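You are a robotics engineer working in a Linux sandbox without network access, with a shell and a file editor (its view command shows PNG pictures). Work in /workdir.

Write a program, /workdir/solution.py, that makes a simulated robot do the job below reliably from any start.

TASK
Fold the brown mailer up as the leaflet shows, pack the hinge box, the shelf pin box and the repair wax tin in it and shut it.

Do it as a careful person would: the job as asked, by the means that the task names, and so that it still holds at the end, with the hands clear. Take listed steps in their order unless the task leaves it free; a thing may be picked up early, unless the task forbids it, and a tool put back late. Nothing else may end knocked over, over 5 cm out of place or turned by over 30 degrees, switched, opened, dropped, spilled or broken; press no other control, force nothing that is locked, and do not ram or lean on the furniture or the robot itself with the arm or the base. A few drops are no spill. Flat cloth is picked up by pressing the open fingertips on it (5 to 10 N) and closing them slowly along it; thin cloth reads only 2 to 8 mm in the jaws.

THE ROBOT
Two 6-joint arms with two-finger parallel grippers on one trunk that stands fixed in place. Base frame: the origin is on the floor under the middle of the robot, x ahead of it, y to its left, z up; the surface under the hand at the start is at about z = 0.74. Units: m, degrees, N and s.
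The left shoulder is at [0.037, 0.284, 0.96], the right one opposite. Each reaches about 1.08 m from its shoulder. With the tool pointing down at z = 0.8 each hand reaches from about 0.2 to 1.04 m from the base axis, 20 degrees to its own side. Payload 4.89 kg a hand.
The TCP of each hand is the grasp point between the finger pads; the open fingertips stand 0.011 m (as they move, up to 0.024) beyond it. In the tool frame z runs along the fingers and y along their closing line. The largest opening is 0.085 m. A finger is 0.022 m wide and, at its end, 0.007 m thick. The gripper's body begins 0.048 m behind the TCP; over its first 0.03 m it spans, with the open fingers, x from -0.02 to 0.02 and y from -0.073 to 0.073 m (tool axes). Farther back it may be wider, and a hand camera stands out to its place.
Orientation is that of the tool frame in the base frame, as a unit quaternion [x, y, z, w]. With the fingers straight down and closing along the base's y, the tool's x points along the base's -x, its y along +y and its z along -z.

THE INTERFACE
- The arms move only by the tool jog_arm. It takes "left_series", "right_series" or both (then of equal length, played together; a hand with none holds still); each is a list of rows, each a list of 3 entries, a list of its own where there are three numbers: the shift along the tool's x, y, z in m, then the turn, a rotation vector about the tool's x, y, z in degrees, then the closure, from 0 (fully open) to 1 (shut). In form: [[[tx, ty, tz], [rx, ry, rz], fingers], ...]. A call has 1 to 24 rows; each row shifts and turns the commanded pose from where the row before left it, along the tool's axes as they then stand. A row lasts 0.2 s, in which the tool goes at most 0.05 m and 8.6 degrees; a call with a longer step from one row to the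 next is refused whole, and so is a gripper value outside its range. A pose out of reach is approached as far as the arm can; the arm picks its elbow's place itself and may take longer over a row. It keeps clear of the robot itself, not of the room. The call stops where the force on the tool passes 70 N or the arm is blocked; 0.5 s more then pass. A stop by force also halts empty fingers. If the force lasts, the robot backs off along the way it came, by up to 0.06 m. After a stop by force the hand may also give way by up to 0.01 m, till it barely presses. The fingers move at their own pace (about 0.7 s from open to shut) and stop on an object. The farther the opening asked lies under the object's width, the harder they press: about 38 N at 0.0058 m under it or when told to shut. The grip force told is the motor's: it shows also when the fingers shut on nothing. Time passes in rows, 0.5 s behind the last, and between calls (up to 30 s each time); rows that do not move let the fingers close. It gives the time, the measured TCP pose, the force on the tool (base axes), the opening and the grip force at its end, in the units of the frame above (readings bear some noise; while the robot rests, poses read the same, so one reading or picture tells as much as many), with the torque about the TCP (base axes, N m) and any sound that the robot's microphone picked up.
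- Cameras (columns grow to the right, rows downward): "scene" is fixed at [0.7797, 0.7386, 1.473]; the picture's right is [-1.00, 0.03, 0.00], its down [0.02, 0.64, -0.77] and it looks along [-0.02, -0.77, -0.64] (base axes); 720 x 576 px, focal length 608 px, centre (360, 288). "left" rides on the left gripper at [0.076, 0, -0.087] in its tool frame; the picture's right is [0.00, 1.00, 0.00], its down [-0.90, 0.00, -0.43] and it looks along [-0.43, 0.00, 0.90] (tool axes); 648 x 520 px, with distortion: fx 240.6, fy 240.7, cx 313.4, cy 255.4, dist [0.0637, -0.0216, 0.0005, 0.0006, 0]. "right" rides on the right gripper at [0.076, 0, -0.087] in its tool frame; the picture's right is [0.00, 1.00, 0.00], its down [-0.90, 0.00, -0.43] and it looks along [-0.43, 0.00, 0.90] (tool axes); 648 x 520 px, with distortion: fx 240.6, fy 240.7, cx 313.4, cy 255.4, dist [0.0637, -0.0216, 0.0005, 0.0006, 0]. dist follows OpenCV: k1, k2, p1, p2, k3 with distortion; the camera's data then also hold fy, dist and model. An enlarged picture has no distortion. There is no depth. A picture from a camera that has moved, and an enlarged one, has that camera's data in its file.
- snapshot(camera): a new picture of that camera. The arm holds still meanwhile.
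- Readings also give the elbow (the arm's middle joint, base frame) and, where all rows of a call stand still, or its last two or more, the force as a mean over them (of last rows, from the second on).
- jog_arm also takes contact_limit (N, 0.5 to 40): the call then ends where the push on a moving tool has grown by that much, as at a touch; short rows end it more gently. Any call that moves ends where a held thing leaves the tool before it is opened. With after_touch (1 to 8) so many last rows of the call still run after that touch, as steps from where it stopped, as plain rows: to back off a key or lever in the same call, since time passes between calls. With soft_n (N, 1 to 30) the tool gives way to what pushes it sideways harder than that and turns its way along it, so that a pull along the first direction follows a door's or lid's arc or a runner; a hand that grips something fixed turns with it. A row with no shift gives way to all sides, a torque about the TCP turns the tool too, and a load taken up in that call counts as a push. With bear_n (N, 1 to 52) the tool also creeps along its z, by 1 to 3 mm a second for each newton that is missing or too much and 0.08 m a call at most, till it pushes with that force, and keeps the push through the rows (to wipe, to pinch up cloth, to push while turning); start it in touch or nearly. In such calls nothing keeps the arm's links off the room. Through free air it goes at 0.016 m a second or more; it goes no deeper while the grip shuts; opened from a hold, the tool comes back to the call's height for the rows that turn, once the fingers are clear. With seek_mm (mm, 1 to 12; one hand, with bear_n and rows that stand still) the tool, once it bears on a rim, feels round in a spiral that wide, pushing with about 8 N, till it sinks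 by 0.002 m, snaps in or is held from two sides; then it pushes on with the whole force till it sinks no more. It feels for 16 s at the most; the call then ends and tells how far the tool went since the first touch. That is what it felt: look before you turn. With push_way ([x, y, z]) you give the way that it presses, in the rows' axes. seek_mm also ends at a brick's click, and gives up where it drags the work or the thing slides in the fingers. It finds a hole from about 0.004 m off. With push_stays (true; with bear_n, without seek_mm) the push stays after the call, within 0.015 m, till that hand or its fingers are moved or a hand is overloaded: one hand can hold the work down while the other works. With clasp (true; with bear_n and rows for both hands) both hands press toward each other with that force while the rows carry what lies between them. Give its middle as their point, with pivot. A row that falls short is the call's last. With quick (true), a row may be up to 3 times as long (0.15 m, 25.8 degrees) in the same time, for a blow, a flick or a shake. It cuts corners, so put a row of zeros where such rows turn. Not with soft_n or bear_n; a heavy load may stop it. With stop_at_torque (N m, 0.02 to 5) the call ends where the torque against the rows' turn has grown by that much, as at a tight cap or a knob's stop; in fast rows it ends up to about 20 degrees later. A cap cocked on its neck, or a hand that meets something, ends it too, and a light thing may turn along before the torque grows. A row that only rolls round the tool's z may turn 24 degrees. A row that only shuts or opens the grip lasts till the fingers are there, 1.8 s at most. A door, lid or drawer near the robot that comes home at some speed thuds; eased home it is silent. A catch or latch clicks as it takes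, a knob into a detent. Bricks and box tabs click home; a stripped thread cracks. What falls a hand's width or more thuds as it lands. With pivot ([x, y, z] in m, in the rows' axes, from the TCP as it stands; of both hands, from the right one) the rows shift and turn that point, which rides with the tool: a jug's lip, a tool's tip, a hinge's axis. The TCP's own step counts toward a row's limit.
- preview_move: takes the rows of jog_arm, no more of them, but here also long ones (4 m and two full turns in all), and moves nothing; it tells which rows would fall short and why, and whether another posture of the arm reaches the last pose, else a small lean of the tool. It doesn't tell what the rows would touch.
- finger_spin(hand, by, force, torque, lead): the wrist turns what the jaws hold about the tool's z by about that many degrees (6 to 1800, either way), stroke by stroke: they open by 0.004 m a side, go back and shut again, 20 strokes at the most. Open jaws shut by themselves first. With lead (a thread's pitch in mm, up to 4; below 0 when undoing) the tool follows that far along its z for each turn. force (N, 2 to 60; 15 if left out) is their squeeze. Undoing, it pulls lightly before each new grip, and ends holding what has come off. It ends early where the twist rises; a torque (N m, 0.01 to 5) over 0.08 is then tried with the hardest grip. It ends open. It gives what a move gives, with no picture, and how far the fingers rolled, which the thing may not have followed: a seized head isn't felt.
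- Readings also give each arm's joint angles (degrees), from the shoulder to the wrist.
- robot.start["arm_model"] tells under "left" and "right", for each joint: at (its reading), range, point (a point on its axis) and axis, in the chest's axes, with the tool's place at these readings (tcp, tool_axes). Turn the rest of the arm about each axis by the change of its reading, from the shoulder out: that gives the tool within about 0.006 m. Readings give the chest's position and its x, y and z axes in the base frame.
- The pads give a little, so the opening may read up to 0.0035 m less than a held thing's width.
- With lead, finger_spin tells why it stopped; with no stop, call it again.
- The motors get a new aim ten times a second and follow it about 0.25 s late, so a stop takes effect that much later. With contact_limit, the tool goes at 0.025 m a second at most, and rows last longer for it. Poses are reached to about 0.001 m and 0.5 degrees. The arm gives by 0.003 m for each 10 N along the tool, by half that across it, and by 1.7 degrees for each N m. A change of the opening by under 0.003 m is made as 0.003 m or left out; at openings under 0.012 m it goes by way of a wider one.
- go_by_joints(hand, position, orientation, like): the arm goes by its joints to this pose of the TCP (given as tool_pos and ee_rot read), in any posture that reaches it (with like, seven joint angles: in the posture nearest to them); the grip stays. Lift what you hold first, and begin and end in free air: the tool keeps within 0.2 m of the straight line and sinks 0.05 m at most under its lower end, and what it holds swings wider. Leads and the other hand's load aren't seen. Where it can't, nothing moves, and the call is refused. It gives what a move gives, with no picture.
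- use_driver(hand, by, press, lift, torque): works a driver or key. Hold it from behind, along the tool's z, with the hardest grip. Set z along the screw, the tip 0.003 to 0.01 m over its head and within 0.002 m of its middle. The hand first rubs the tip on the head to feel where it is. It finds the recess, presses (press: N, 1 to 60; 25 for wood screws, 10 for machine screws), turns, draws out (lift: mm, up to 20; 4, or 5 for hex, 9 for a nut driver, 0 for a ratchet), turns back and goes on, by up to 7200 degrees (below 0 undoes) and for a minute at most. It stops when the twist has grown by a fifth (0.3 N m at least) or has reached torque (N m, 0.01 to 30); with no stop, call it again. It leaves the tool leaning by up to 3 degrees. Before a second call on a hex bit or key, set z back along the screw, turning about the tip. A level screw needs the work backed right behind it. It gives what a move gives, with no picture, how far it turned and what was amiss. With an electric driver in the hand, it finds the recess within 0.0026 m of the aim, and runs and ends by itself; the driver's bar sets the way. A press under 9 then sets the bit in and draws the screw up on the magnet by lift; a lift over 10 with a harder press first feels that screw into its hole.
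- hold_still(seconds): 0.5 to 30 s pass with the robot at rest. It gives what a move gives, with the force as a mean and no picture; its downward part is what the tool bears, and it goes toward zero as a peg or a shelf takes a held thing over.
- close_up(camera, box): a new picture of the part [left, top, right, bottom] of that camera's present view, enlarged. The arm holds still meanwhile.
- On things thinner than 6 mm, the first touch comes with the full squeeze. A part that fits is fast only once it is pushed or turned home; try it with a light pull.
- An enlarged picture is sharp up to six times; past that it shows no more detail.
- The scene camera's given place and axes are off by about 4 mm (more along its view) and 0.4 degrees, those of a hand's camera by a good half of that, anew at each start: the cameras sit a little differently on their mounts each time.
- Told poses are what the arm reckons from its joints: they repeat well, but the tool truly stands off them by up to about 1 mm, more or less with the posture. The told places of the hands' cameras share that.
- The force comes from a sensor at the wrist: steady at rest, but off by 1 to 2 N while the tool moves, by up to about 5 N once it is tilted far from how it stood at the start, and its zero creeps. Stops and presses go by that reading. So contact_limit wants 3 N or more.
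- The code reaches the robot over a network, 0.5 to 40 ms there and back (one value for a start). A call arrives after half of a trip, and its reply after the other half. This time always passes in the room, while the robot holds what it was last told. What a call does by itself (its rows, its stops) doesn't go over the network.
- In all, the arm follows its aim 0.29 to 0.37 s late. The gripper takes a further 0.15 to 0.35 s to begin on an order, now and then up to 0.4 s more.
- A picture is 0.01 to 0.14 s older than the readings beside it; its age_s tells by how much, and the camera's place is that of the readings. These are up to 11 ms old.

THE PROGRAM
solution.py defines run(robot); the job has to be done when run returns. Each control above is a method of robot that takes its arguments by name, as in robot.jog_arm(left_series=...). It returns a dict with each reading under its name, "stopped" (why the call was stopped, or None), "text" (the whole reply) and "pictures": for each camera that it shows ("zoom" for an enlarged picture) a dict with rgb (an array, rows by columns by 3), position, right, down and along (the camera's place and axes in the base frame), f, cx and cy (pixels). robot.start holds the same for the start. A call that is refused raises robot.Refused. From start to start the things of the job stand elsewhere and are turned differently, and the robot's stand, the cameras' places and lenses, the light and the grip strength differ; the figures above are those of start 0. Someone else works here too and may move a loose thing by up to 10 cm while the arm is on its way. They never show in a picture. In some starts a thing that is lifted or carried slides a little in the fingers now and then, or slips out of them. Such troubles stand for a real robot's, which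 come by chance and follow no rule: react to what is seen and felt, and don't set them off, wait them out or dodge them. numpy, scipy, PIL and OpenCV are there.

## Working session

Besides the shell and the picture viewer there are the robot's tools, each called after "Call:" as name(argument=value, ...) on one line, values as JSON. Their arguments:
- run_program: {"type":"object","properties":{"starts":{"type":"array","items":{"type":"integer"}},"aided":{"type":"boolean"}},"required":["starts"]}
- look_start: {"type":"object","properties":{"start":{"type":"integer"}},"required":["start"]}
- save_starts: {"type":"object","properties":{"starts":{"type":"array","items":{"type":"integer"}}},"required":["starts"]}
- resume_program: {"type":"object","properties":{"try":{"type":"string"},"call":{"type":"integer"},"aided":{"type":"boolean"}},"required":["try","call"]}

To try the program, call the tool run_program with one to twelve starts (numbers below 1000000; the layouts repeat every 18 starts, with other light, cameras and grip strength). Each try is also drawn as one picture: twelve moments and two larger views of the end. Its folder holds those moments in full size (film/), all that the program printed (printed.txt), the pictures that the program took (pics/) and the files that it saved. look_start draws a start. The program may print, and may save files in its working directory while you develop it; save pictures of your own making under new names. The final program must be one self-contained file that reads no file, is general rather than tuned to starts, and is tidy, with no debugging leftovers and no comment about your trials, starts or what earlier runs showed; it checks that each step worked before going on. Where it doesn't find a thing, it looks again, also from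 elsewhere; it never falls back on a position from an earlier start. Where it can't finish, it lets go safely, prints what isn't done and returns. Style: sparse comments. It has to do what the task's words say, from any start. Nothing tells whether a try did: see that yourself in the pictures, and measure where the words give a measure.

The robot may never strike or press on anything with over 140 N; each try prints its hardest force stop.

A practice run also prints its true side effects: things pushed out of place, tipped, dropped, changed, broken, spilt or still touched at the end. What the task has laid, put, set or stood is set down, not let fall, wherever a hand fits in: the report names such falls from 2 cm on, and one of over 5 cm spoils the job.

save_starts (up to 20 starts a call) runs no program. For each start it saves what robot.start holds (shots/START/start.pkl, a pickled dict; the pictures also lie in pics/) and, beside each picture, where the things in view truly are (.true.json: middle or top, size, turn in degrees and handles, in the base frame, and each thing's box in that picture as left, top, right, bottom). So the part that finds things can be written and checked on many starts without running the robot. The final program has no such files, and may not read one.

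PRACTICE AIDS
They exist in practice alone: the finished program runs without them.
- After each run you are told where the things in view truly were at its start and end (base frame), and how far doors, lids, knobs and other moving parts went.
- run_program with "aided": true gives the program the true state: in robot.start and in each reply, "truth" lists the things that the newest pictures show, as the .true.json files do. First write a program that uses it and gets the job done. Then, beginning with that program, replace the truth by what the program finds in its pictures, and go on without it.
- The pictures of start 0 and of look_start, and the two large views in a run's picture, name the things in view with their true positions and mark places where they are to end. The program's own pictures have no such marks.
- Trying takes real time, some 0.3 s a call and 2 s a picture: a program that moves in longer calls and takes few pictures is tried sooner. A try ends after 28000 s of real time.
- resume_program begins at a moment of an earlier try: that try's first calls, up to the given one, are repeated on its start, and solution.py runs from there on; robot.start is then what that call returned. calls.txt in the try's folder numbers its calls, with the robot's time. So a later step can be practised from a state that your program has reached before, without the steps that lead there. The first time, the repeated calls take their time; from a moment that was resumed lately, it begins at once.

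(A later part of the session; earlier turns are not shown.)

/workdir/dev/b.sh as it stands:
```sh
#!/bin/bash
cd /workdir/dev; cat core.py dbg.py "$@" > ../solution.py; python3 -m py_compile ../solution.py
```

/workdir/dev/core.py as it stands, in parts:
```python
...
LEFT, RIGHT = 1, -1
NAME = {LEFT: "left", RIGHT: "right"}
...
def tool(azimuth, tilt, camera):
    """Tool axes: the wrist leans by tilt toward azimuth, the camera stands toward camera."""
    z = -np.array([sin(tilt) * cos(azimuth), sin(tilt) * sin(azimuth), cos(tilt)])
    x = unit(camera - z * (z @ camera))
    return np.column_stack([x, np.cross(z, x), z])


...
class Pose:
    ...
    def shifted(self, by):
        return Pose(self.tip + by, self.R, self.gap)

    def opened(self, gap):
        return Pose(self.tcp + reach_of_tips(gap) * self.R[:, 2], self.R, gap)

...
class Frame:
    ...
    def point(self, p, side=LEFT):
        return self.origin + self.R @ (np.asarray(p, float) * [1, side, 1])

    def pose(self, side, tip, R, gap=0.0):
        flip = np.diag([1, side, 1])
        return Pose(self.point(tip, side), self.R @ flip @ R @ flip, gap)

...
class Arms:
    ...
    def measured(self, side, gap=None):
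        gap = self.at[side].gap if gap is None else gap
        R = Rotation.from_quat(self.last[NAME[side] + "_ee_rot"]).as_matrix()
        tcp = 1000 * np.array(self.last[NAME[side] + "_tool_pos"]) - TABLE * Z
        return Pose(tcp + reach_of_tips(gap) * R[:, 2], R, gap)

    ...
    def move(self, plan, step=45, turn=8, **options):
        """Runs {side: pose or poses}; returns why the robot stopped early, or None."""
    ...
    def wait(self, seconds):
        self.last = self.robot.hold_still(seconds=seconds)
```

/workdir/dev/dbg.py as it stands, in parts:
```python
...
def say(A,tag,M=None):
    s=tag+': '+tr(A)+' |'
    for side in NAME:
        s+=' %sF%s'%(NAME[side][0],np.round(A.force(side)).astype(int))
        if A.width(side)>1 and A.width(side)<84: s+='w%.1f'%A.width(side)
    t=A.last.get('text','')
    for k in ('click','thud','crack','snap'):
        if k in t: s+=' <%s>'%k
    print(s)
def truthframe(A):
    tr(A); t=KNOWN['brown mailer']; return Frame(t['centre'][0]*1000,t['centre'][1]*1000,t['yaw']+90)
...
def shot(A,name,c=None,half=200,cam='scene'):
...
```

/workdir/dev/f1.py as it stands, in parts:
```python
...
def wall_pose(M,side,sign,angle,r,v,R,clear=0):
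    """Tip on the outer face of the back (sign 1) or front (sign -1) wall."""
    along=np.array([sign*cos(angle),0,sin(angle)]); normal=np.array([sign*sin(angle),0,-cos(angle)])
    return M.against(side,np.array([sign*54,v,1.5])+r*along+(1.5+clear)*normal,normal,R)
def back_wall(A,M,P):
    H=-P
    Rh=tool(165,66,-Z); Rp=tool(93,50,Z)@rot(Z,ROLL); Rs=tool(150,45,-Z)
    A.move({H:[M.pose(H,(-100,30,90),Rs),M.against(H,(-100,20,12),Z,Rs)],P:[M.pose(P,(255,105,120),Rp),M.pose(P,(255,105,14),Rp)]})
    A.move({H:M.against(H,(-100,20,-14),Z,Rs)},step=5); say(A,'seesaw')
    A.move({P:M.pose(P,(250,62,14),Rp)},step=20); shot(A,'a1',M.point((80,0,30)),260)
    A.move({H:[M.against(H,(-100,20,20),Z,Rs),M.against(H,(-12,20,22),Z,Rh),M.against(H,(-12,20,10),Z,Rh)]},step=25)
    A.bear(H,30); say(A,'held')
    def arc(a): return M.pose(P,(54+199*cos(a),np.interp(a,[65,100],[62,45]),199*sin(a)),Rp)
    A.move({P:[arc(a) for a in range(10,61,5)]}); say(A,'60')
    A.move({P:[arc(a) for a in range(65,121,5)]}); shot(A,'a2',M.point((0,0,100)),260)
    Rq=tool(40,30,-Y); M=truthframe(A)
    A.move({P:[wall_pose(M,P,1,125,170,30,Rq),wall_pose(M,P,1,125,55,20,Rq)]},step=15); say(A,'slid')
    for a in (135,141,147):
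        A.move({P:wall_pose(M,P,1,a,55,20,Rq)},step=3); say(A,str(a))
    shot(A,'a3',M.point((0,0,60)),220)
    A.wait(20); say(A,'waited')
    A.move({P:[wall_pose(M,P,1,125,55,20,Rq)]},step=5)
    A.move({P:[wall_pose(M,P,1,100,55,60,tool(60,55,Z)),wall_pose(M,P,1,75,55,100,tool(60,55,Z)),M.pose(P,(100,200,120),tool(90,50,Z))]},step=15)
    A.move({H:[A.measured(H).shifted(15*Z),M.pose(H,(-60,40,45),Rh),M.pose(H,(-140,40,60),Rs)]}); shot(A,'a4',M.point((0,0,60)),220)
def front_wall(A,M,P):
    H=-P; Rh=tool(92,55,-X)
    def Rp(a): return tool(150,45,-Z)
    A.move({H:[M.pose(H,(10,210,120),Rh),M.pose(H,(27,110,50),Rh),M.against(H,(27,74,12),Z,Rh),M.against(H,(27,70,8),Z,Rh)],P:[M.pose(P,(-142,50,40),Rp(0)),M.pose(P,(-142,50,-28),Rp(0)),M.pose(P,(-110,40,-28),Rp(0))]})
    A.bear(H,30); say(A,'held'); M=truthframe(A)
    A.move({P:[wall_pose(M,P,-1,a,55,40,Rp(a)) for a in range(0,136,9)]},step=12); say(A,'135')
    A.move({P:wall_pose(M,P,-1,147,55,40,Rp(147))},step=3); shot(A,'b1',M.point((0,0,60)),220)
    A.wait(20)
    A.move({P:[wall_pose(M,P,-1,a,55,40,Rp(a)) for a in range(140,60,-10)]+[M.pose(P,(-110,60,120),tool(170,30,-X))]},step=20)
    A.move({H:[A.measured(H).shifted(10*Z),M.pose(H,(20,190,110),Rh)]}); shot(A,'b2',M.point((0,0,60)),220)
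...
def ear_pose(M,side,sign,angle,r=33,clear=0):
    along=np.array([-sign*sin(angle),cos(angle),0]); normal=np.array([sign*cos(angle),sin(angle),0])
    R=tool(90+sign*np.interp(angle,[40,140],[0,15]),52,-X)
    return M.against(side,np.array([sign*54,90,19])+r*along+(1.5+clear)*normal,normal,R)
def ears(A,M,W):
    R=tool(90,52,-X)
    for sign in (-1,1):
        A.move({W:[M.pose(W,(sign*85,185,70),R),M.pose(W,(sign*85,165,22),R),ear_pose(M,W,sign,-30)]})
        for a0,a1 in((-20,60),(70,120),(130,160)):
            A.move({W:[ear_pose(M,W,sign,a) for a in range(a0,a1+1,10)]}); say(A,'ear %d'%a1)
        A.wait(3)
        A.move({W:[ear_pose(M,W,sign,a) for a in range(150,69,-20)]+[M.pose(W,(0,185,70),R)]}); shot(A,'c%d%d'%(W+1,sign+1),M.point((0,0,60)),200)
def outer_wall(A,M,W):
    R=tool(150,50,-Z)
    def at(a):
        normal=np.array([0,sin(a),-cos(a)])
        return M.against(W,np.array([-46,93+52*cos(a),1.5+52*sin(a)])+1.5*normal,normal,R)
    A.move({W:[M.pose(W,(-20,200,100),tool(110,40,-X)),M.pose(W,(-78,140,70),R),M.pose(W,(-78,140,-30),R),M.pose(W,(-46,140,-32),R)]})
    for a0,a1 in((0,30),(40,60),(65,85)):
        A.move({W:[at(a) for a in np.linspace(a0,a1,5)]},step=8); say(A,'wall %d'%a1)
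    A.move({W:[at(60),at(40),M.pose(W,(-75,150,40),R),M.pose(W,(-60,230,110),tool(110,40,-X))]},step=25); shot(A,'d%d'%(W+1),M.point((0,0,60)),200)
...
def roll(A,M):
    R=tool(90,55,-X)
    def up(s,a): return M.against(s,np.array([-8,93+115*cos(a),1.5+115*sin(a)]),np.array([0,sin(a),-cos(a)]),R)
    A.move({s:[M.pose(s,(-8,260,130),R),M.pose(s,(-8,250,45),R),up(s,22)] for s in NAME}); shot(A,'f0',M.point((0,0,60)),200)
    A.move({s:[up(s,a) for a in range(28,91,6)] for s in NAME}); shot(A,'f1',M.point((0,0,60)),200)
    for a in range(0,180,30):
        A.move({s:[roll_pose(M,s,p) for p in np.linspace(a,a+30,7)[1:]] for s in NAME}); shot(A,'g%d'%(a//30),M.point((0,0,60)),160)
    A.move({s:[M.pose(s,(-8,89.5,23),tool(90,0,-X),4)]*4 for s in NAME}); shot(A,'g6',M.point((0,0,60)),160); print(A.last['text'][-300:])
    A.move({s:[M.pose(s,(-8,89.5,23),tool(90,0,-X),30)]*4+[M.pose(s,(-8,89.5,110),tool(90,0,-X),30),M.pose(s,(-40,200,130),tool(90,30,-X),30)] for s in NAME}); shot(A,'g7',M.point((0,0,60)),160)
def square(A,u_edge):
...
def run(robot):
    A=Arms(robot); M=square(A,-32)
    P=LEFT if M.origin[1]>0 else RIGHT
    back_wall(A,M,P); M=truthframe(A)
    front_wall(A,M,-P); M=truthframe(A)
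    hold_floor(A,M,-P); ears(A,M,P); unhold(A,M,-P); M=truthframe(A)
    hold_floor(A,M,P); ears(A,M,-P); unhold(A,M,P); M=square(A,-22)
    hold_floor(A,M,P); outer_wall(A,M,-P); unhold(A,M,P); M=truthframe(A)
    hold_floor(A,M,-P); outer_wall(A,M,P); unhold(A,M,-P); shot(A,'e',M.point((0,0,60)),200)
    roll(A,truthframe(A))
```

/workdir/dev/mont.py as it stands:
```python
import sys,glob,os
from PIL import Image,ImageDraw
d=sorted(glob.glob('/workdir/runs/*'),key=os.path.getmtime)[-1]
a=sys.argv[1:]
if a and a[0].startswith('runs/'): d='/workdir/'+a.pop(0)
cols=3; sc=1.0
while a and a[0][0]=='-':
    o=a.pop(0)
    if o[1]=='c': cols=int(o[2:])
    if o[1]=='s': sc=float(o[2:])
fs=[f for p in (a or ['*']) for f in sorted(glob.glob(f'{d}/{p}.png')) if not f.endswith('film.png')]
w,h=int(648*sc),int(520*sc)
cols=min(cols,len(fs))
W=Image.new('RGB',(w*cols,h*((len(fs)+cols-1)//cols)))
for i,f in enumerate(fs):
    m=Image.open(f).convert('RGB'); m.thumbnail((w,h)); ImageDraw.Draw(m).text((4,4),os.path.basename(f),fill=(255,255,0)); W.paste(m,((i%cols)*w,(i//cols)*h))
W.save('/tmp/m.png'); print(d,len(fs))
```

```bash
cd /workdir/dev; python3 - <<'EOF'
s=open('f1.py').read()
s=s.replace('''    for a in (135,141,147):
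        A.move({P:wall_pose(M,P,1,a,55,20,Rq)},step=3); say(A,str(a))
    shot(A,'a3',M.point((0,0,60)),220)
    A.wait(20); say(A,'waited')
''','''    back_wall2(A,M,P)
def back_wall2(A,M,P):
    H=-P; Rh=tool(165,66,-Z); Rs=tool(150,45,-Z); Rq=tool(40,30,-Y)
    for a in (147,153,158,162):
        A.move({P:[wall_pose(M,P,1,a,55,20,Rq)]*10},step=3); say(A,str(a))
    shot(A,'a3',M.point((0,0,60)),220)
    A.wait(8); say(A,'waited')
''')
s=s.replace('''    A.move({P:wall_pose(M,P,-1,147,55,40,Rp(147))},step=3); shot(A,'b1',M.point((0,0,60)),220)
    A.wait(20)
''','''    for a in (147,153,158,163):
        A.move({P:[wall_pose(M,P,-1,a,55,40,Rp(a))]*10},step=3); say(A,str(a))
    A.wait(8); shot(A,'b1',M.point((0,0,60)),220)
''')
s=s.replace('''    A.move({s:[M.pose(s,(-8,89.5,23),tool(90,0,-X),30)]*4+[M.pose(s,(-8,89.5,110),tool(90,0,-X),30),M.pose(s,(-40,200,130),tool(90,30,-X),30)] for s in NAME}); shot(A,'g7',M.point((0,0,60)),160)''',
'''    A.move({s:[M.pose(s,(-8,89.5,23),tool(90,0,-X),30)]*6 for s in NAME}); shot(A,'g7',M.point((0,0,60)),160)''')
s=s.replace("; print(A.last['text'][-300:])","")
s=s.replace('''    A=Arms(robot); M=square(A,-32)
    P=LEFT if M.origin[1]>0 else RIGHT
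    back_wall(A,M,P); M=truthframe(A)''','''    A=Arms(robot); M=truthframe(A); P=RIGHT
    back_wall2(A,M,P); M=truthframe(A)''')
s=s.replace("say(A,'ear %d'%a1)","a1==160 and say(A,'ear %d'%a1)").replace("say(A,'wall %d'%a1)","a1==85 and say(A,'wall %d'%a1)")
open('f2.py','w').write(s)
EOF
./b.sh f2.py
```

```text
(no output)
```

Call:
resume_program(try="runs/019_start0", call=24, aided=true)

```text
start 0: the program ran to its end; ended at 252 s after 103 calls; force stops 0; side effects: spares right side is still touched; spares right inner is still touched; spares left side is still touched; spares left inner is still touched; picture: runs/022_start0/film.png
truly, at the start (base frame, m): brown mailer middle [0.694, -0.069, 0.741], turned -90.0 degrees; hinge box middle [0.736, -0.416, 0.749], turned -179.0 degrees; brown mailer inside top [0.698, -0.069, 0.743], turned -90.0 degrees; shelf pin box middle [0.815, -0.347, 0.748], turned -83.0 degrees; repair wax tin middle [0.722, 0.277, 0.748], turned -57.0 degrees; brown mailer left inner wall middle [0.695, 0.131, 0.741], turned to 0.0 degrees (shut 90.0, open 0.0); brown mailer left wall top middle [0.695, 0.095, 0.741], turned to 0.0 degrees (shut 90.0, open 0.0); brown mailer left outer wall middle [0.695, 0.058, 0.741], turned to -0.0 degrees (shut 90.0, open 0.0); brown mailer left front ear middle [0.608, 0.045, 0.741], turned to -0.0 degrees (shut 90.0, open 0.0); brown mailer left back ear middle [0.781, 0.045, 0.741], turned to 0.0 degrees (shut 90.0, open 0.0); brown mailer front wall middle [0.607, -0.069, 0.741], turned to -0.0 degrees (shut 90.0, open 0.0); brown mailer right inner wall middle [0.694, -0.269, 0.741], turned to 0.0 degrees (shut 90.0, open 0.0); brown mailer left lid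 wing middle [0.868, 0.038, 0.741], turned to 0.0 degrees (shut 90.0, open 0.0); brown mailer right wall top middle [0.694, -0.233, 0.741], turned to 0.0 degrees (shut 90.0, open 0.0); brown mailer back wall middle [0.782, -0.069, 0.741], turned to -0.0 degrees (shut 90.0, open 0.0); brown mailer right outer wall middle [0.694, -0.196, 0.741], turned to -0.0 degrees (shut 90.0, open 0.0)
truly, at the end (base frame, m): brown mailer middle [0.61, -0.068, 0.742], turned -91.0 degrees; hinge box middle [0.736, -0.416, 0.749], turned -179.0 degrees; brown mailer inside top [0.614, -0.068, 0.743], turned -91.0 degrees; shelf pin box middle [0.815, -0.347, 0.748], turned -83.0 degrees; repair wax tin middle [0.722, 0.277, 0.748], turned -57.0 degrees; brown mailer right inner wall middle [0.609, -0.153, 0.774], turned to 7.3 degrees (shut 90.0, open 0.0); brown mailer right outer wall middle [0.608, -0.168, 0.775], turned to 78.1 degrees (shut 90.0, open 0.0); brown mailer left inner wall middle [0.611, 0.016, 0.775], turned to 5.5 degrees (shut 90.0, open 0.0); brown mailer left outer wall middle [0.612, 0.032, 0.775], turned to 79.3 degrees (shut 90.0, open 0.0); brown mailer left wall top middle [0.612, 0.036, 0.805], turned to 151.7 degrees (shut 90.0, open 0.0); brown mailer right wall top middle [0.608, -0.173, 0.804], turned to 153.2 degrees (shut 90.0, open 0.0); brown mailer right front ear middle [0.531, -0.174, 0.769], turned to -42.4 degrees (shut 90.0, open 0.0); brown mailer left front ear middle [0.535, 0.041, 0.769], turned to -42.4 degrees (shut 90.0, open 0.0); brown mailer right back ear middle [0.682, -0.179, 0.771], turned to -33.8 degrees (shut 90.0, open 0.0); brown mailer left back ear middle [0.686, 0.041, 0.771], turned to -34.2 degrees (shut 90.0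, open 0.0); brown mailer front wall middle [0.549, -0.067, 0.774], turned to 76.9 degrees (shut 90.0, open 0.0)
truly, parts that move: brown mailer left inner wall turns from 90 (shut) to 0 (open) degrees: 0 at the start, -9.4 to 12.6 on the way, 5.5 at the end; brown mailer left wall top turns from 90 (shut) to 0 (open) degrees: 0 at the start, -0.1 to 161 on the way, 151.7 at the end; brown mailer left outer wall turns from 90 (shut) to 0 (open) degrees: -0 at the start, -0 to 105.3 on the way, 79.3 at the end; brown mailer left front ear turns from 90 (shut) to 0 (open) degrees: -0 at the start, -74.2 to -0 on the way, -42.4 at the end; brown mailer left back ear turns from 90 (shut) to 0 (open) degrees: 0 at the start, -67.6 to 0 on the way, -34.2 at the end; brown mailer front wall turns from 90 (shut) to 0 (open) degrees: -0 at the start, -1.5 to 159.9 on the way, 76.9 at the end; brown mailer right inner wall turns from 90 (shut) to 0 (open) degrees: 0 at the start, 0 to 12.8 on the way, 7.3 at the end; brown mailer left lid wing turns from 90 (shut) to 0 (open) degrees: 0 at the start, 0 to 0 on the way, 0 at the end
] rF[-5 -2 24]
ear 160: M(625,-68,0) y-4 t0 B=92 F=95 Lbe=-35 Lfe=-42 Rbe=-34 Rfe=-42 lid=-8 | lF[0 0 0] rF[-5 -2 24]
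[c22]: M(625,-68,0) y-4 t0 B=92 F=95 Lbe=-35 Rbe=-34 Rfe=-42 lid=-8 | lF[ 1 -1  0] rF[-4 -4 24]
down: M(625,-68,1) y-4 t0 Lbe=-35 Lfe=-42 Rbe=-34 Rfe=-42 | lF[ 0 -1  7] rF[-8  1 33]
slid: M(608,-68,0) y-1 t0 Lbe=-35 Rbe=-34 Rfe=-42 | lF[0 0 0] rF[0 0 0]
down: M(608,-68,1) y-1 t0 Lbe=-35 Lfe=-42 Rbe=-34 Rfe=-42 | lF[-2 -1  7] rF[-9  1 37]
slid: M(605,-68,0) y-1 t0 Lbe=-35 Rbe=-34 Rfe=-42 | lF[0 0 0] rF[0 0 0]
held: M(605,-68,0) y-1 t0 B=91 F=95 Lbe=-35 Rbe=-34 Rfe=-42 lid=-8 | lF[ 0  0 -1] rF[-5 -3 24]
wall 85: M(607,-68,1) y-1 t0 B=80 F=89 Lfe=-59 Lo=85 Rbe=-34 Rfe=-42 lid=-8 | lF[-1  5 -4] rF[-3  0 26]
[d2]: M(607,-68,0) y-1 t0 B=81 F=87 Lo=38 Rbe=-34 Rfe=-42 lid=-8 | lF[ 0 -1  0] rF[-3 -1 26]
held: M(607,-68,0) y-1 t0 B=81 F=87 Lbe=-35 Lfe=-42 Lo=38 lid=-8 | lF[-6  3 26] rF[ 0 -1 -1]
wall 85: M(608,-68,0) y-1 t0 B=80 F=87 Lbe=-35 Lfe=-42 Lo=38 Rfe=-52 Ro=84 lid=-8 | lF[-3  3 25] rF[ 0 -5 -3]
[d0]: M(608,-68,0) y-1 t0 B=80 F=86 Lbe=-35 Lfe=-42 Lo=38 Ro=37 lid=-8 | lF[-3  3 25] rF[ 0  0 -1]
[e]: M(608,-68,0) y-1 t0 Lbe=-35 Lfe=-42 Lo=38 Rfe=-42 Ro=37 | lF[0 0 0] rF[ 0 -1  0]
   ! left None 12.2
[f0]: M(608,-68,0) y-1 t0 Lbe=-35 Lfe=-42 Lo=38 Rbe=-34 Rfe=-42 Ro=37 | lF[2 0 0] rF[ 0 -1 -1]
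[f1]: M(604,-63,4) y0 t2 Lfe=-48 Li=8 Lo=82 Lt=10 Rbe=-36 Rfe=-45 Ri=7 Ro=80 Rt=8 | lF[1 0 0] rF[ 0 -2  0]
[g0]: M(609,-58,1) y-1 t1 Lfe=-59 Li=10 Lo=90 Lt=27 Rbe=-41 Rfe=-54 Ri=13 Ro=88 Rt=19 | lF[0 2 4]w45.6 rF[ 1 -3  1]w45.0
[g1]: M(610,-59,2) y-1 t3 F=70 Lbe=-41 Lfe=-45 Li=12 Lo=104 Lt=29 Rbe=-40 Rfe=-45 Ri=12 Ro=104 Rt=22 | lF[1 1 2]w64.8 rF[ 0 -1  3]w65.1
[g2]: M(610,-58,2) y-1 t3 F=69 Lbe=-38 Lfe=-43 Li=13 Lo=105 Lt=59 Rbe=-38 Rfe=-44 Ri=10 Ro=106 Rt=82 | lF[ 1 -1  2]w62.3 rF[ 0 -1  3]w61.7
[g3]: M(610,-59,2) y-1 t3 F=69 Lbe=-37 Lfe=-43 Li=11 Lo=105 Lt=95 Rbe=-36 Rfe=-43 Ri=8 Ro=104 Rt=125 | lF[0 0 2]w49.9 rF[0 1 2]w52.1
[g4]: M(610,-62,2) y-1 t3 F=71 Lbe=-35 Lfe=-44 Li=7 Lo=100 Lt=131 Rbe=-34 Rfe=-42 Ri=8 Ro=77 Rt=146 | lF[ 1 -1  3]w33.2 rF[0 0 2]w33.2
[g5]: M(611,-65,2) y-1 t2 F=76 Lbe=-34 Lfe=-42 Li=-9 Lo=88 Lt=161 Rbe=-34 Rfe=-42 Ri=8 Ro=79 Rt=152 | lF[ 0 -2 15]w22.0 rF[0 8 6]w29.1
[g6]: M(611,-65,2) y-1 t2 F=77 Lbe=-34 Lfe=-42 Li=-9 Lo=87 Lt=161 Rbe=-34 Rfe=-42 Ri=8 Ro=79 Rt=152 | lF[ 0 -2 15]w21.7 rF[ 0 10  6]w29.1
[g7]: M(610,-68,1) y-1 t0 F=77 Lbe=-34 Lfe=-42 Li=6 Lo=79 Lt=152 Rbe=-34 Rfe=-42 Ri=7 Ro=78 Rt=153 | lF[0 0 1]w30.4 rF[0 2 6]w34.4
```

```bash
cd /workdir; head -22 runs/022_start0/printed.txt; grep close_up runs/022_start0/calls.txt | tr '\n' ';'; cd dev; python3 mont.py -c2 a3 b1 b2 c22
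```

```text
147: M(616,-69,0) y0 t0 B=143 F=-2 Lbe=-18 Rbe=-18 | lF[-2  1 30] rF[10  0  4]
153: M(616,-69,0) y0 t0 B=147 F=-2 Lbe=-28 Rbe=-28 lid=-7 | lF[-3  1 29] rF[10  0 11]
158: M(616,-69,0) y0 t0 B=151 F=-2 Lbe=-43 Rbe=-43 lid=-12 | lF[-3  1 29] rF[11  1 13]
162: M(616,-69,0) y0 t0 B=155 F=-2 Lbe=-57 Rbe=-57 lid=-18 | lF[-3  0 29] rF[12  0 13]
[a3]: M(616,-69,0) y0 t0 B=155 F=-2 Lbe=-57 Rbe=-57 lid=-19 | lF[-3  0 29] rF[12  0 13]
waited: M(615,-69,0) y0 t0 B=156 F=-2 Lbe=-61 Rbe=-61 lid=-20 | lF[-4  1 29] rF[11  0 11]
[a4]: M(614,-68,0) y0 t0 B=92 F=-2 Rbe=-33 | lF[ 0 -2 -1] rF[ 0  0 -1]
held: M(617,-69,0) y0 t0 B=92 F=-2 Rbe=-33 lid=-8 | lF[-1  0  0] rF[-4  0 29]
135: M(622,-68,0) y-3 t0 B=91 F=135 Lbe=-33 Rbe=-33 | lF[-5 -1  2] rF[ 0  1 29]
147: M(623,-68,0) y-3 t0 B=91 F=142 Lbe=-33 Lfe=-16 Rbe=-33 Rfe=-16 | lF[-10   0  11] rF[ 1  1 30]
153: M(624,-68,0) y-4 t0 B=91 F=147 Lbe=-33 Lfe=-28 Rbe=-33 Rfe=-28 | lF[-12   0  15] rF[ 2  1 30]
158: M(624,-68,0) y-4 t0 B=91 F=156 Lbe=-33 Lfe=-61 Rbe=-33 Rfe=-61 | lF[-8  0 12] rF[ 2  1 30]
163: M(624,-68,0) y-4 t0 B=91 F=160 Lbe=-33 Lfe=-73 Rbe=-33 Rfe=-73 | lF[-11  -3  17] rF[ 2  1 30]
[b1]: M(625,-68,0) y-4 t0 B=91 F=160 Lbe=-33 Lfe=-74 Rbe=-33 Rfe=-74 | lF[-10  -3  16] rF[ 2  1 30]
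[b2]: M(625,-69,0) y-4 t0 F=96 Lfe=-42 Rbe=-33 Rfe=-42 lid=-8 | lF[ 0 -1  0] rF[ 1 -1 -1]
held: M(625,-69,0) y-4 t0 B=91 F=96 Lbe=-33 Lfe=-42 Rbe=-33 lid=-8 | lF[-4  1 25] rF[ 0 -1 -1]
ear 160: M(625,-69,0) y-4 t0 B=91 F=95 Lbe=-33 Lfe=-42 Rbe=-33 Rfe=-42 lid=-8 | lF[-4  1 25] rF[ 2 -2  1]
[c00]: M(625,-69,0) y-4 t0 B=91 F=95 Lbe=-33 Lfe=-42 Rbe=-33 lid=-8 | lF[-4  1 25] rF[ 0 -1 -1]
   ! right None 12.3
ear 160: M(625,-68,0) y-4 t0 B=91 F=95 Lbe=-33 Lfe=-42 Rbe=-34 Rfe=-42 lid=-8 | lF[-4  4 26] rF[ 0 -1 -1]
[c02]: M(625,-68,0) y-4 t0 B=91 F=95 Lbe=-33 Lfe=-42 Rbe=-34 lid=-8 | lF[-4  4 25] rF[ 1 -1 -1]
held: M(625,-68,0) y-4 t0 B=91 F=95 Lfe=-42 Rbe=-34 Rfe=-42 lid=-8 | lF[0 0 0] rF[-5 -3 24]
16 24.4 s close_up;21 34.4 s close_up;29 52.3 s close_up;34 69.7 s close_up;43 100.2 s close_up;46 106.1 s close_up;55 124.3 s close_up;62 138.7 s close_up;72 161.8 s close_up;79 175.4 s close_up;96 205.6 s close_up;105 225.5 s close_up;107 228.3 s close_up;109 230.6 s close_up;111 233.7 s close_up;113 235.8 s close_up;115 237.9 s close_up;117 240.6 s close_up;119 242.7 s close_up;121 244.8 s close_up;123 247.5 s close_up;125 249.4 s close_up;127 252.2 s close_up;/workdir/runs/022_start0 4
```

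View /tmp/m.png

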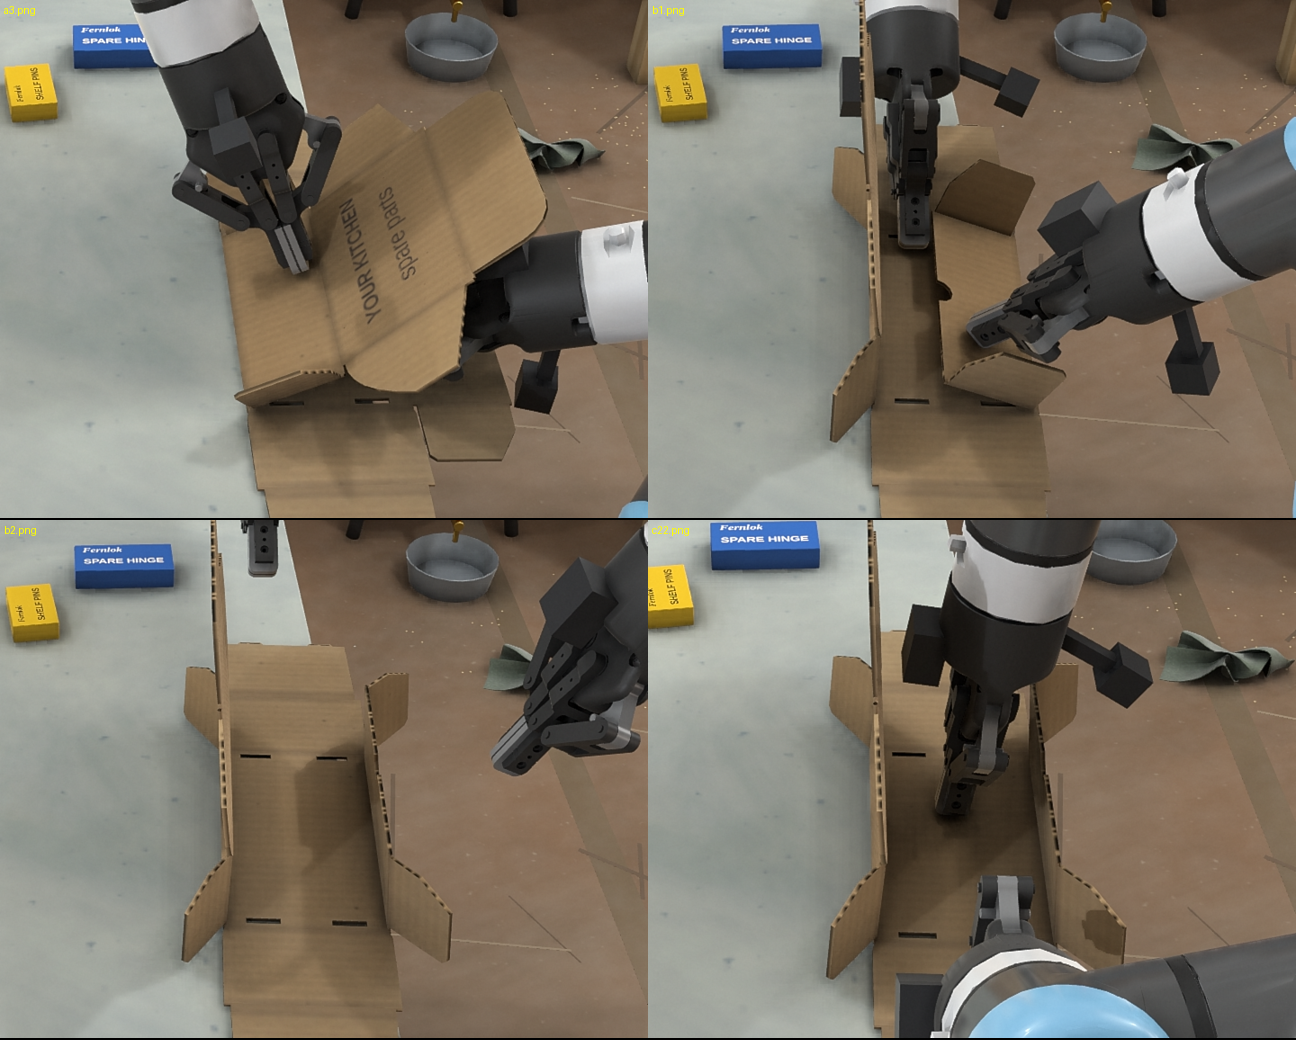

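```bash
cd /workdir/dev; python3 - <<'EOF'
s=open('f2.py').read()
s=s.replace("[M.pose(W,(sign*85,185,70),R),M.pose(W,(sign*85,165,22),R),ear_pose(M,W,sign,-30)]","[M.pose(W,(sign*112,185,70),R),M.pose(W,(sign*112,150,25),R),M.pose(W,(sign*112,118,19),R),ear_pose(M,W,sign,-10)]")
s=s.replace("((-20,60),(70,120),(130,160))","((0,120),(130,160))")
s=s.replace('''    back_wall2(A,M,P); M=truthframe(A)
    front_wall(A,M,-P); M=truthframe(A)
''','')
open('f2.py','w').write(s)
EOF
./b.sh f2.py
```

```text
(no output)
```

Call:
resume_program(try="runs/022_start0", call=46, aided=true)

```text
start 0: the program ran to its end; ended at 260 s after 77 calls; force stops 0; side effects: spares right side is still touched; spares right inner is still touched; spares left side is still touched; picture: runs/023_start0/film.png
truly, at the start (base frame, m): brown mailer middle [0.694, -0.069, 0.741], turned -90.0 degrees; hinge box middle [0.736, -0.416, 0.749], turned -179.0 degrees; brown mailer inside top [0.698, -0.069, 0.743], turned -90.0 degrees; shelf pin box middle [0.815, -0.347, 0.748], turned -83.0 degrees; repair wax tin middle [0.722, 0.277, 0.748], turned -57.0 degrees; brown mailer left inner wall middle [0.695, 0.131, 0.741], turned to 0.0 degrees (shut 90.0, open 0.0); brown mailer left wall top middle [0.695, 0.095, 0.741], turned to 0.0 degrees (shut 90.0, open 0.0); brown mailer left outer wall middle [0.695, 0.058, 0.741], turned to -0.0 degrees (shut 90.0, open 0.0); brown mailer left front ear middle [0.608, 0.045, 0.741], turned to -0.0 degrees (shut 90.0, open 0.0); brown mailer left back ear middle [0.781, 0.045, 0.741], turned to 0.0 degrees (shut 90.0, open 0.0); brown mailer front wall middle [0.607, -0.069, 0.741], turned to -0.0 degrees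 (shut 90.0, open 0.0); brown mailer right inner wall middle [0.694, -0.269, 0.741], turned to 0.0 degrees (shut 90.0, open 0.0); brown mailer left lid wing middle [0.868, 0.038, 0.741], turned to 0.0 degrees (shut 90.0, open 0.0); brown mailer right wall top middle [0.694, -0.233, 0.741], turned to 0.0 degrees (shut 90.0, open 0.0); brown mailer back wall middle [0.782, -0.069, 0.741], turned to -0.0 degrees (shut 90.0, open 0.0); brown mailer right outer wall middle [0.694, -0.196, 0.741], turned to -0.0 degrees (shut 90.0, open 0.0)
truly, at the end (base frame, m): brown mailer middle [0.607, -0.061, 0.743], turned -91.0 degrees; hinge box middle [0.736, -0.416, 0.749], turned -179.0 degrees; brown mailer inside top [0.611, -0.061, 0.745], turned -91.0 degrees; shelf pin box middle [0.815, -0.347, 0.748], turned -83.0 degrees; repair wax tin middle [0.722, 0.277, 0.748], turned -57.0 degrees; brown mailer right outer wall middle [0.605, -0.154, 0.778], turned to 90.0 degrees (shut 90.0, open 0.0); brown mailer left inner wall middle [0.608, 0.026, 0.778], turned to 103.1 degrees (shut 90.0, open 0.0); brown mailer left outer wall middle [0.609, 0.033, 0.776], turned to 90.0 degrees (shut 90.0, open 0.0); brown mailer right inner wall middle [0.606, -0.147, 0.781], turned to 112.0 degrees (shut 90.0, open 0.0); brown mailer left front ear middle [0.577, 0.03, 0.775], turned to 89.9 degrees (shut 90.0, open 0.0); brown mailer right front ear middle [0.574, -0.15, 0.777], turned to 89.6 degrees (shut 90.0, open 0.0); brown mailer left wall top middle [0.609, 0.03, 0.81], turned to 76.1 degrees (shut 90.0, open 0.0); brown mailer right wall top middle [0.606, -0.15, 0.812], turned to 68.0 degrees (shut 90.0, open 0.0); brown mailer right back ear middle [0.639, -0.151,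 0.779], turned to 89.6 degrees (shut 90.0, open 0.0); brown mailer left back ear middle [0.642, 0.029, 0.777], turned to 89.5 degrees (shut 90.0, open 0.0); brown mailer front wall middle [0.552, -0.059, 0.776], turned to 87.7 degrees (shut 90.0, open 0.0)
truly, parts that move: brown mailer left inner wall turns from 90 (shut) to 0 (open) degrees: 0 at the start, -0.2 to 110.9 on the way, 103.1 at the end; brown mailer left wall top turns from 90 (shut) to 0 (open) degrees: 0 at the start, -0.2 to 88.3 on the way, 76.1 at the end; brown mailer left outer wall turns from 90 (shut) to 0 (open) degrees: -0 at the start, -0 to 90.6 on the way, 90 at the end; brown mailer left front ear turns from 90 (shut) to 0 (open) degrees: -0 at the start, -74.2 to 167.5 on the way, 89.9 at the end; brown mailer left back ear turns from 90 (shut) to 0 (open) degrees: 0 at the start, -60.6 to 144.8 on the way, 89.5 at the end; brown mailer front wall turns from 90 (shut) to 0 (open) degrees: -0 at the start, -1.5 to 159.9 on the way, 87.7 at the end; brown mailer right inner wall turns from 90 (shut) to 0 (open) degrees: 0 at the start, 0 to 112 on the way, 112 at the end; brown mailer left lid wing turns from 90 (shut) to 0 (open) degrees: 0 at the start, 0 to 0 on the way, 0 at the end
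 1  0 -1] rF[-3 -3 25]
ear 160: M(630,-69,0) y-5 t0 B=84 F=88 Lbe=145 Lfe=96 Rbe=84 Rfe=90 | lF[-1  1  2] rF[-3 -2 25]
[c22]: M(630,-69,0) y-5 t0 B=84 F=88 Lbe=82 Lfe=96 Rbe=84 Rfe=90 lid=-8 | lF[ 1 -1  0] rF[-2  0 24]
down: M(630,-69,1) y-5 t0 Lbe=82 Lfe=96 Rbe=84 Rfe=90 | lF[-10   0  34] rF[-7  1 34]
   ! left None 12.3
slid: M(608,-69,0) y-1 t0 Lbe=82 Rbe=84 Rfe=90 | lF[0 0 1] rF[0 0 0]
down: M(608,-69,1) y-1 t0 Lbe=82 Lfe=96 Rbe=84 Rfe=90 | lF[-3 -1  6] rF[-9  1 36]
slid: M(606,-70,0) y-1 t0 Lbe=82 Rbe=84 Rfe=90 | lF[ 0  0 -1] rF[0 0 0]
held: M(606,-70,0) y-1 t0 B=84 F=88 Lbe=82 Lfe=96 Rbe=84 Rfe=90 lid=-8 | lF[0 0 0] rF[-6 -3 26]
wall 85: M(608,-69,0) y-2 t0 B=83 F=88 Lbe=89 Lfe=96 Lo=86 Rbe=84 Rfe=90 lid=-8 | lF[-3  0 -2] rF[-2  0 25]
[d2]: M(608,-69,0) y-2 t0 B=83 F=88 Lbe=82 Lfe=96 Rbe=84 Rfe=90 lid=-8 | lF[ 0 -2 -1] rF[-3  0 24]
held: M(608,-69,0) y-2 t0 B=83 F=88 Lbe=82 Lfe=96 Lo=38 Rbe=84 Rfe=90 lid=-8 | lF[-7  4 26] rF[ 0  0 -1]
wall 85: M(609,-70,0) y-1 t0 B=83 F=88 Lbe=82 Lfe=96 Lo=38 Rbe=89 Rfe=90 Ro=85 | lF[-5  3 26] rF[-1 -3 -1]
[d0]: M(609,-70,0) y-1 t0 B=83 F=88 Lbe=82 Lfe=96 Lo=38 Rbe=84 Rfe=90 lid=-8 | lF[-5  3 25] rF[ 0  0 -1]
[e]: M(609,-70,0) y-1 t0 Lbe=82 Lfe=96 Lo=38 Rfe=90 Ro=38 | lF[ 1  0 -1] rF[ 0 -1 -1]
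[f0]: M(609,-70,0) y-1 t0 Lbe=82 Lfe=96 Lo=38 Rbe=84 Rfe=90 Ro=38 | lF[ 1  0 -2] rF[ 1 -1 -1]
[f1]: M(605,-70,3) y-1 t2 Lfe=96 Li=2 Lo=86 Lt=3 Rbe=89 Rfe=90 Ri=2 Ro=86 Rt=3 | lF[ 0  1 -1] rF[ 1 -2 -1]
[g0]: M(607,-72,0) y-1 t0 Lbe=91 Lfe=96 Li=13 Lo=90 Lt=22 Rbe=90 Rfe=90 Ri=13 Ro=90 Rt=24 | lF[0 1 2]w45.6 rF[ 1 -4  4]w45.3
[g1]: M(607,-69,0) y-1 t0 Lbe=91 Lfe=96 Li=13 Lo=90 Lt=59 Rbe=90 Rfe=90 Ri=13 Ro=90 Rt=59 | lF[0 2 1]w65.1 rF[ 0 -5  3]w67.6
[g2]: M(608,-64,0) y-1 t0 F=88 Lbe=92 Lfe=96 Li=18 Lo=90 Lt=83 Rbe=90 Rfe=91 Ri=25 Ro=90 Rt=82 | lF[ 0 10  3]w63.2 rF[ 1 -7  4]w64.5
[g3]: M(608,-66,6) y-1 t4 F=88 Lbe=92 Lfe=98 Li=42 Lo=91 Lt=87 Rbe=91 Rfe=96 Ri=63 Ro=90 Rt=87 | lF[2 9 5]w52.4 rF[ 0 -8  2]w55.2
[g4]: M(607,-68,7) y-1 t4 F=88 Lbe=92 Lfe=94 Li=66 Lo=90 Lt=88 Rbe=92 Rfe=94 Ri=74 Ro=90 Rt=89 | lF[1 7 3]w34.1 rF[ 0 -8  5]w50.8
[g5]: M(607,-66,2) y-1 t1 F=88 Lbe=90 Lfe=90 Li=111 Lo=90 Lt=69 Rbe=91 Rfe=92 Ri=108 Ro=90 Rt=68 | lF[ 1 14  8]w9.6 rF[  1 -12   1]w47.1
[g6]: M(607,-66,2) y-1 t1 F=88 Lbe=90 Lfe=90 Li=105 Lo=90 Lt=76 Rbe=91 Rfe=92 Ri=108 Ro=90 Rt=68 | lF[ 2 14  6]w9.6 rF[  1 -15   1]w47.1
[g7]: M(607,-61,2) y-1 t1 F=88 Lbe=90 Lfe=90 Li=103 Lo=90 Lt=76 Rbe=90 Rfe=90 Ri=112 Ro=90 Rt=68 | lF[0 0 0]w30.4 rF[0 0 1]w46.8
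```

```bash
cd /workdir; head -14 runs/023_start0/printed.txt; grep close_up runs/023_start0/calls.txt | tr '\n' ';'; cd dev; python3 mont.py runs/023_start0 -c3 g2 g3 g4 g5 g6 g7
```

```text
held: M(625,-69,0) y-4 t0 B=91 F=96 Lbe=-33 Lfe=-42 Rbe=-33 lid=-8 | lF[-6  4 24] rF[ 0 -1 -1]
ear 160: M(627,-68,0) y-3 t0 B=91 F=83 Lbe=-33 Lfe=-42 Rbe=-33 Rfe=159 lid=-8 | lF[-1  3 26] rF[ 1 -2 -1]
[c00]: M(627,-69,0) y-3 t0 B=91 F=83 Lbe=-33 Lfe=-42 Rfe=90 lid=-8 | lF[ 0  3 25] rF[ 0 -1 -1]
ear 160: M(627,-69,0) y-3 t0 B=85 F=83 Lbe=-33 Lfe=-42 Rbe=147 Rfe=90 lid=-8 | lF[ 0  3 25] rF[ 0 -3 -1]
[c02]: M(627,-69,0) y-3 t0 B=84 F=83 Lbe=-33 Lfe=-42 Rbe=84 Rfe=90 lid=-8 | lF[ 0  4 25] rF[ 0 -1 -1]
held: M(627,-69,0) y-3 t0 B=84 F=83 Lfe=-42 Rbe=84 Rfe=90 lid=-8 | lF[0 0 0] rF[-6 -2 27]
ear 160: M(630,-69,0) y-5 t0 B=84 F=88 Lbe=-33 Lfe=168 Rbe=84 Rfe=90 lid=-8 | lF[3 2 2] rF[-2 -3 25]
[c20]: M(630,-69,0) y-5 t0 B=84 F=88 Lbe=-33 Lfe=96 Rbe=84 Rfe=90 lid=-8 | lF[ 1  0 -1] rF[-3 -3 25]
ear 160: M(630,-69,0) y-5 t0 B=84 F=88 Lbe=145 Lfe=96 Rbe=84 Rfe=90 | lF[-1  1  2] rF[-3 -2 25]
[c22]: M(630,-69,0) y-5 t0 B=84 F=88 Lbe=82 Lfe=96 Rbe=84 Rfe=90 lid=-8 | lF[ 1 -1  0] rF[-2  0 24]
down: M(630,-69,1) y-5 t0 Lbe=82 Lfe=96 Rbe=84 Rfe=90 | lF[-10   0  34] rF[-7  1 34]
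   ! left None 12.3
slid: M(608,-69,0) y-1 t0 Lbe=82 Rbe=84 Rfe=90 | lF[0 0 1] rF[0 0 0]
down: M(608,-69,1) y-1 t0 Lbe=82 Lfe=96 Rbe=84 Rfe=90 | lF[-3 -1  6] rF[-9  1 36]
16 24.4 s close_up;21 34.4 s close_up;29 52.3 s close_up;34 69.7 s close_up;43 100.2 s close_up;46 106.1 s close_up;54 124.9 s close_up;60 138.4 s close_up;69 158.8 s close_up;75 172.3 s close_up;92 204.1 s close_up;101 222.8 s close_up;103 225.7 s close_up;105 228.0 s close_up;107 231.1 s close_up;109 233.2 s close_up;111 235.3 s close_up;113 238.4 s close_up;115 241.4 s close_up;117 244.1 s close_up;119 246.9 s close_up;121 253.4 s close_up;123 260.3 s close_up;/workdir/runs/023_start0 6
```

View /tmp/m.png

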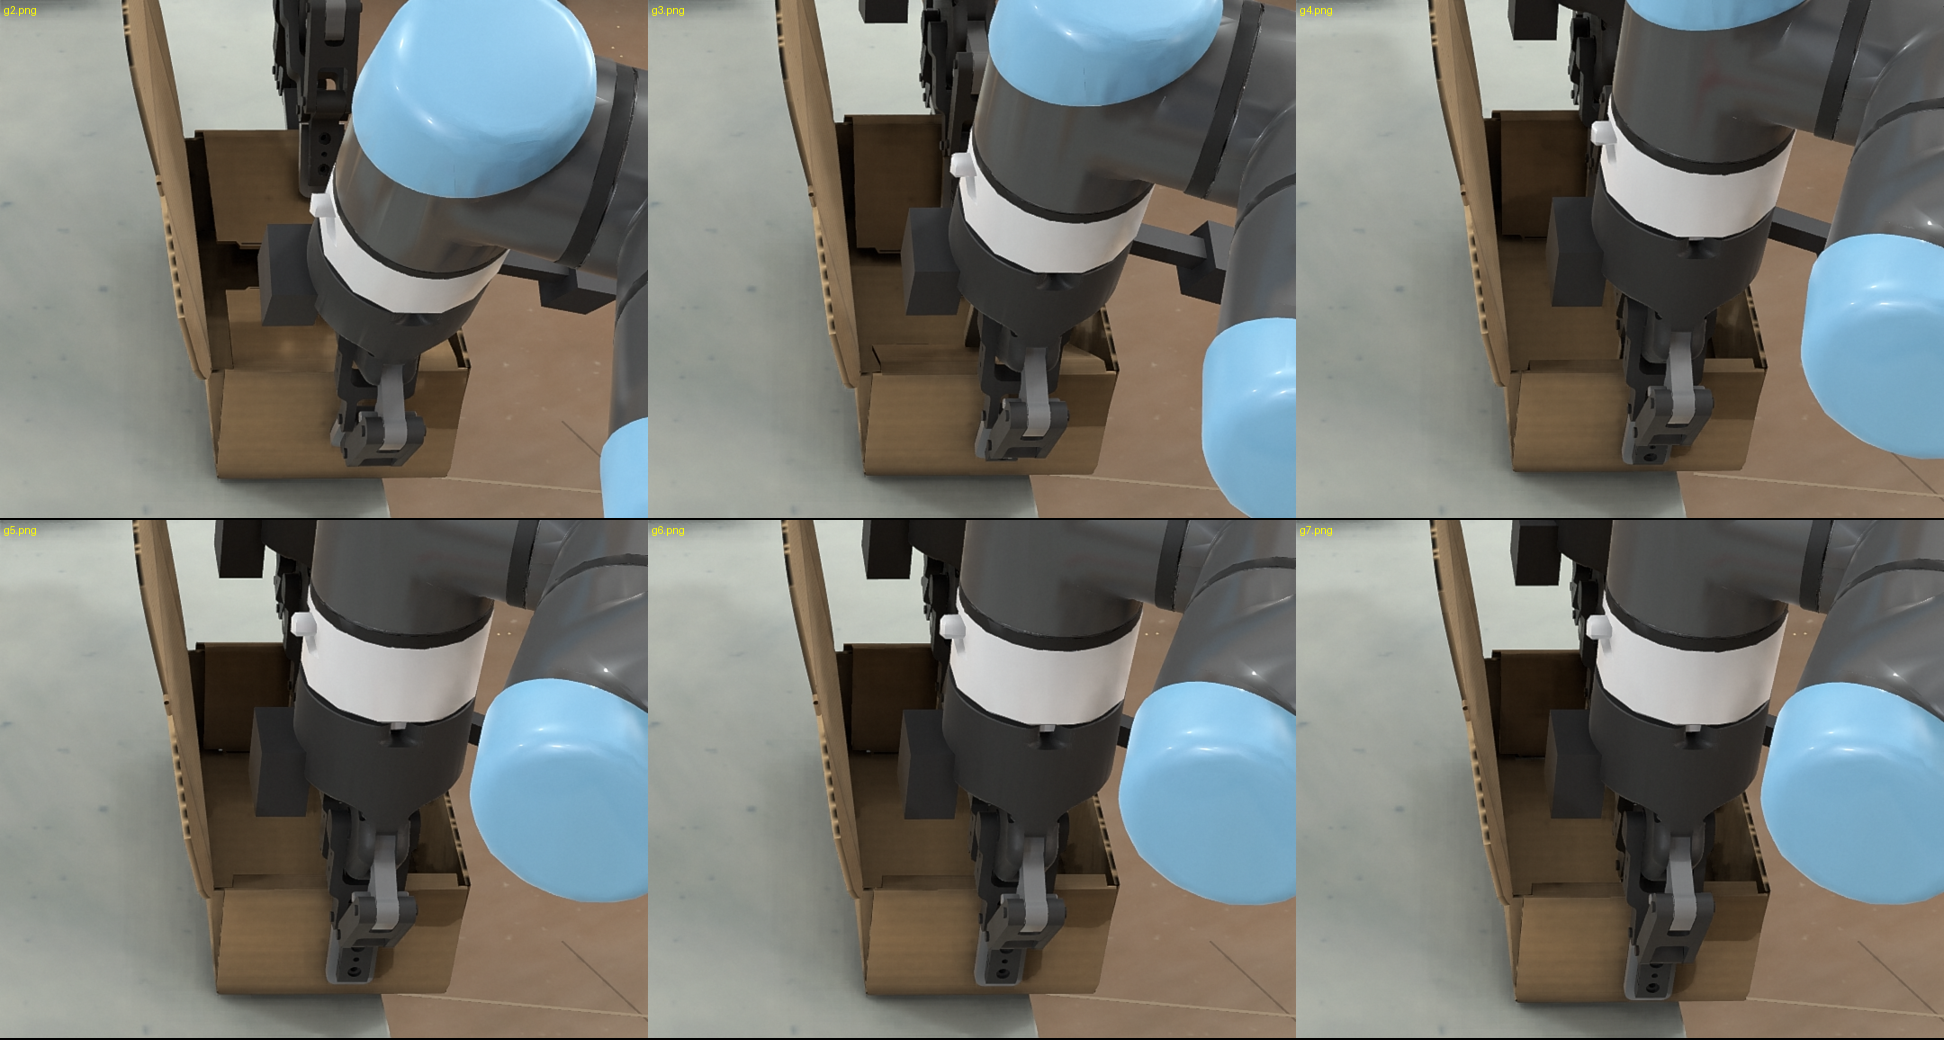

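```bash
cd /workdir/dev; python3 - <<'EOF'
s=open('dbg.py').read()
s+='''
_move=Arms.move
def _logged(self,*a,**k):
    r=_move(self,*a,**k); t=self.last.get('text','')
    for line in t.split('\\n'):
        if any(w in line for w in ('click','thud','crack','sound','heard','out of reach')): print('   ~',line[:160])
    return r
Arms.move=_logged
'''
s=s.replace("""    t=A.last.get('text','')
    for k in ('click','thud','crack','snap'):
        if k in t: s+=' <%s>'%k
""","")
open('dbg.py','w').write(s)
EOF
cat > x1.py <<'EOF'
def run(robot):
    A=Arms(robot); M=truthframe(A); say(A,'start')
    for s in NAME: A.at[s]=A.measured(s,30)
    shot(A,'h0',cam='right'); shot(A,'h1',cam='left')
    A.move({s:[A.at[s].opened(60)]*6 for s in NAME}); say(A,'60'); print(A.last['right_grip_force'],list(A.last.keys()))
    shot(A,'h2',cam='right')
    A.move({s:[A.at[s].shifted(30*Z)] for s in NAME},step=10); say(A,'up30')
    A.move({s:[A.at[s].shifted(70*Z)] for s in NAME},step=20); say(A,'up100')
    shot(A,'h3',cam='right'); shot(A,'h4',cam='left')
    A.move({s:M.pose(s,(-40,220,130),tool(90,30,-X),30) for s in NAME}); shot(A,'h5',M.point((0,0,60)),160)
EOF
./b.sh x1.py
```

```text
(no output)
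```

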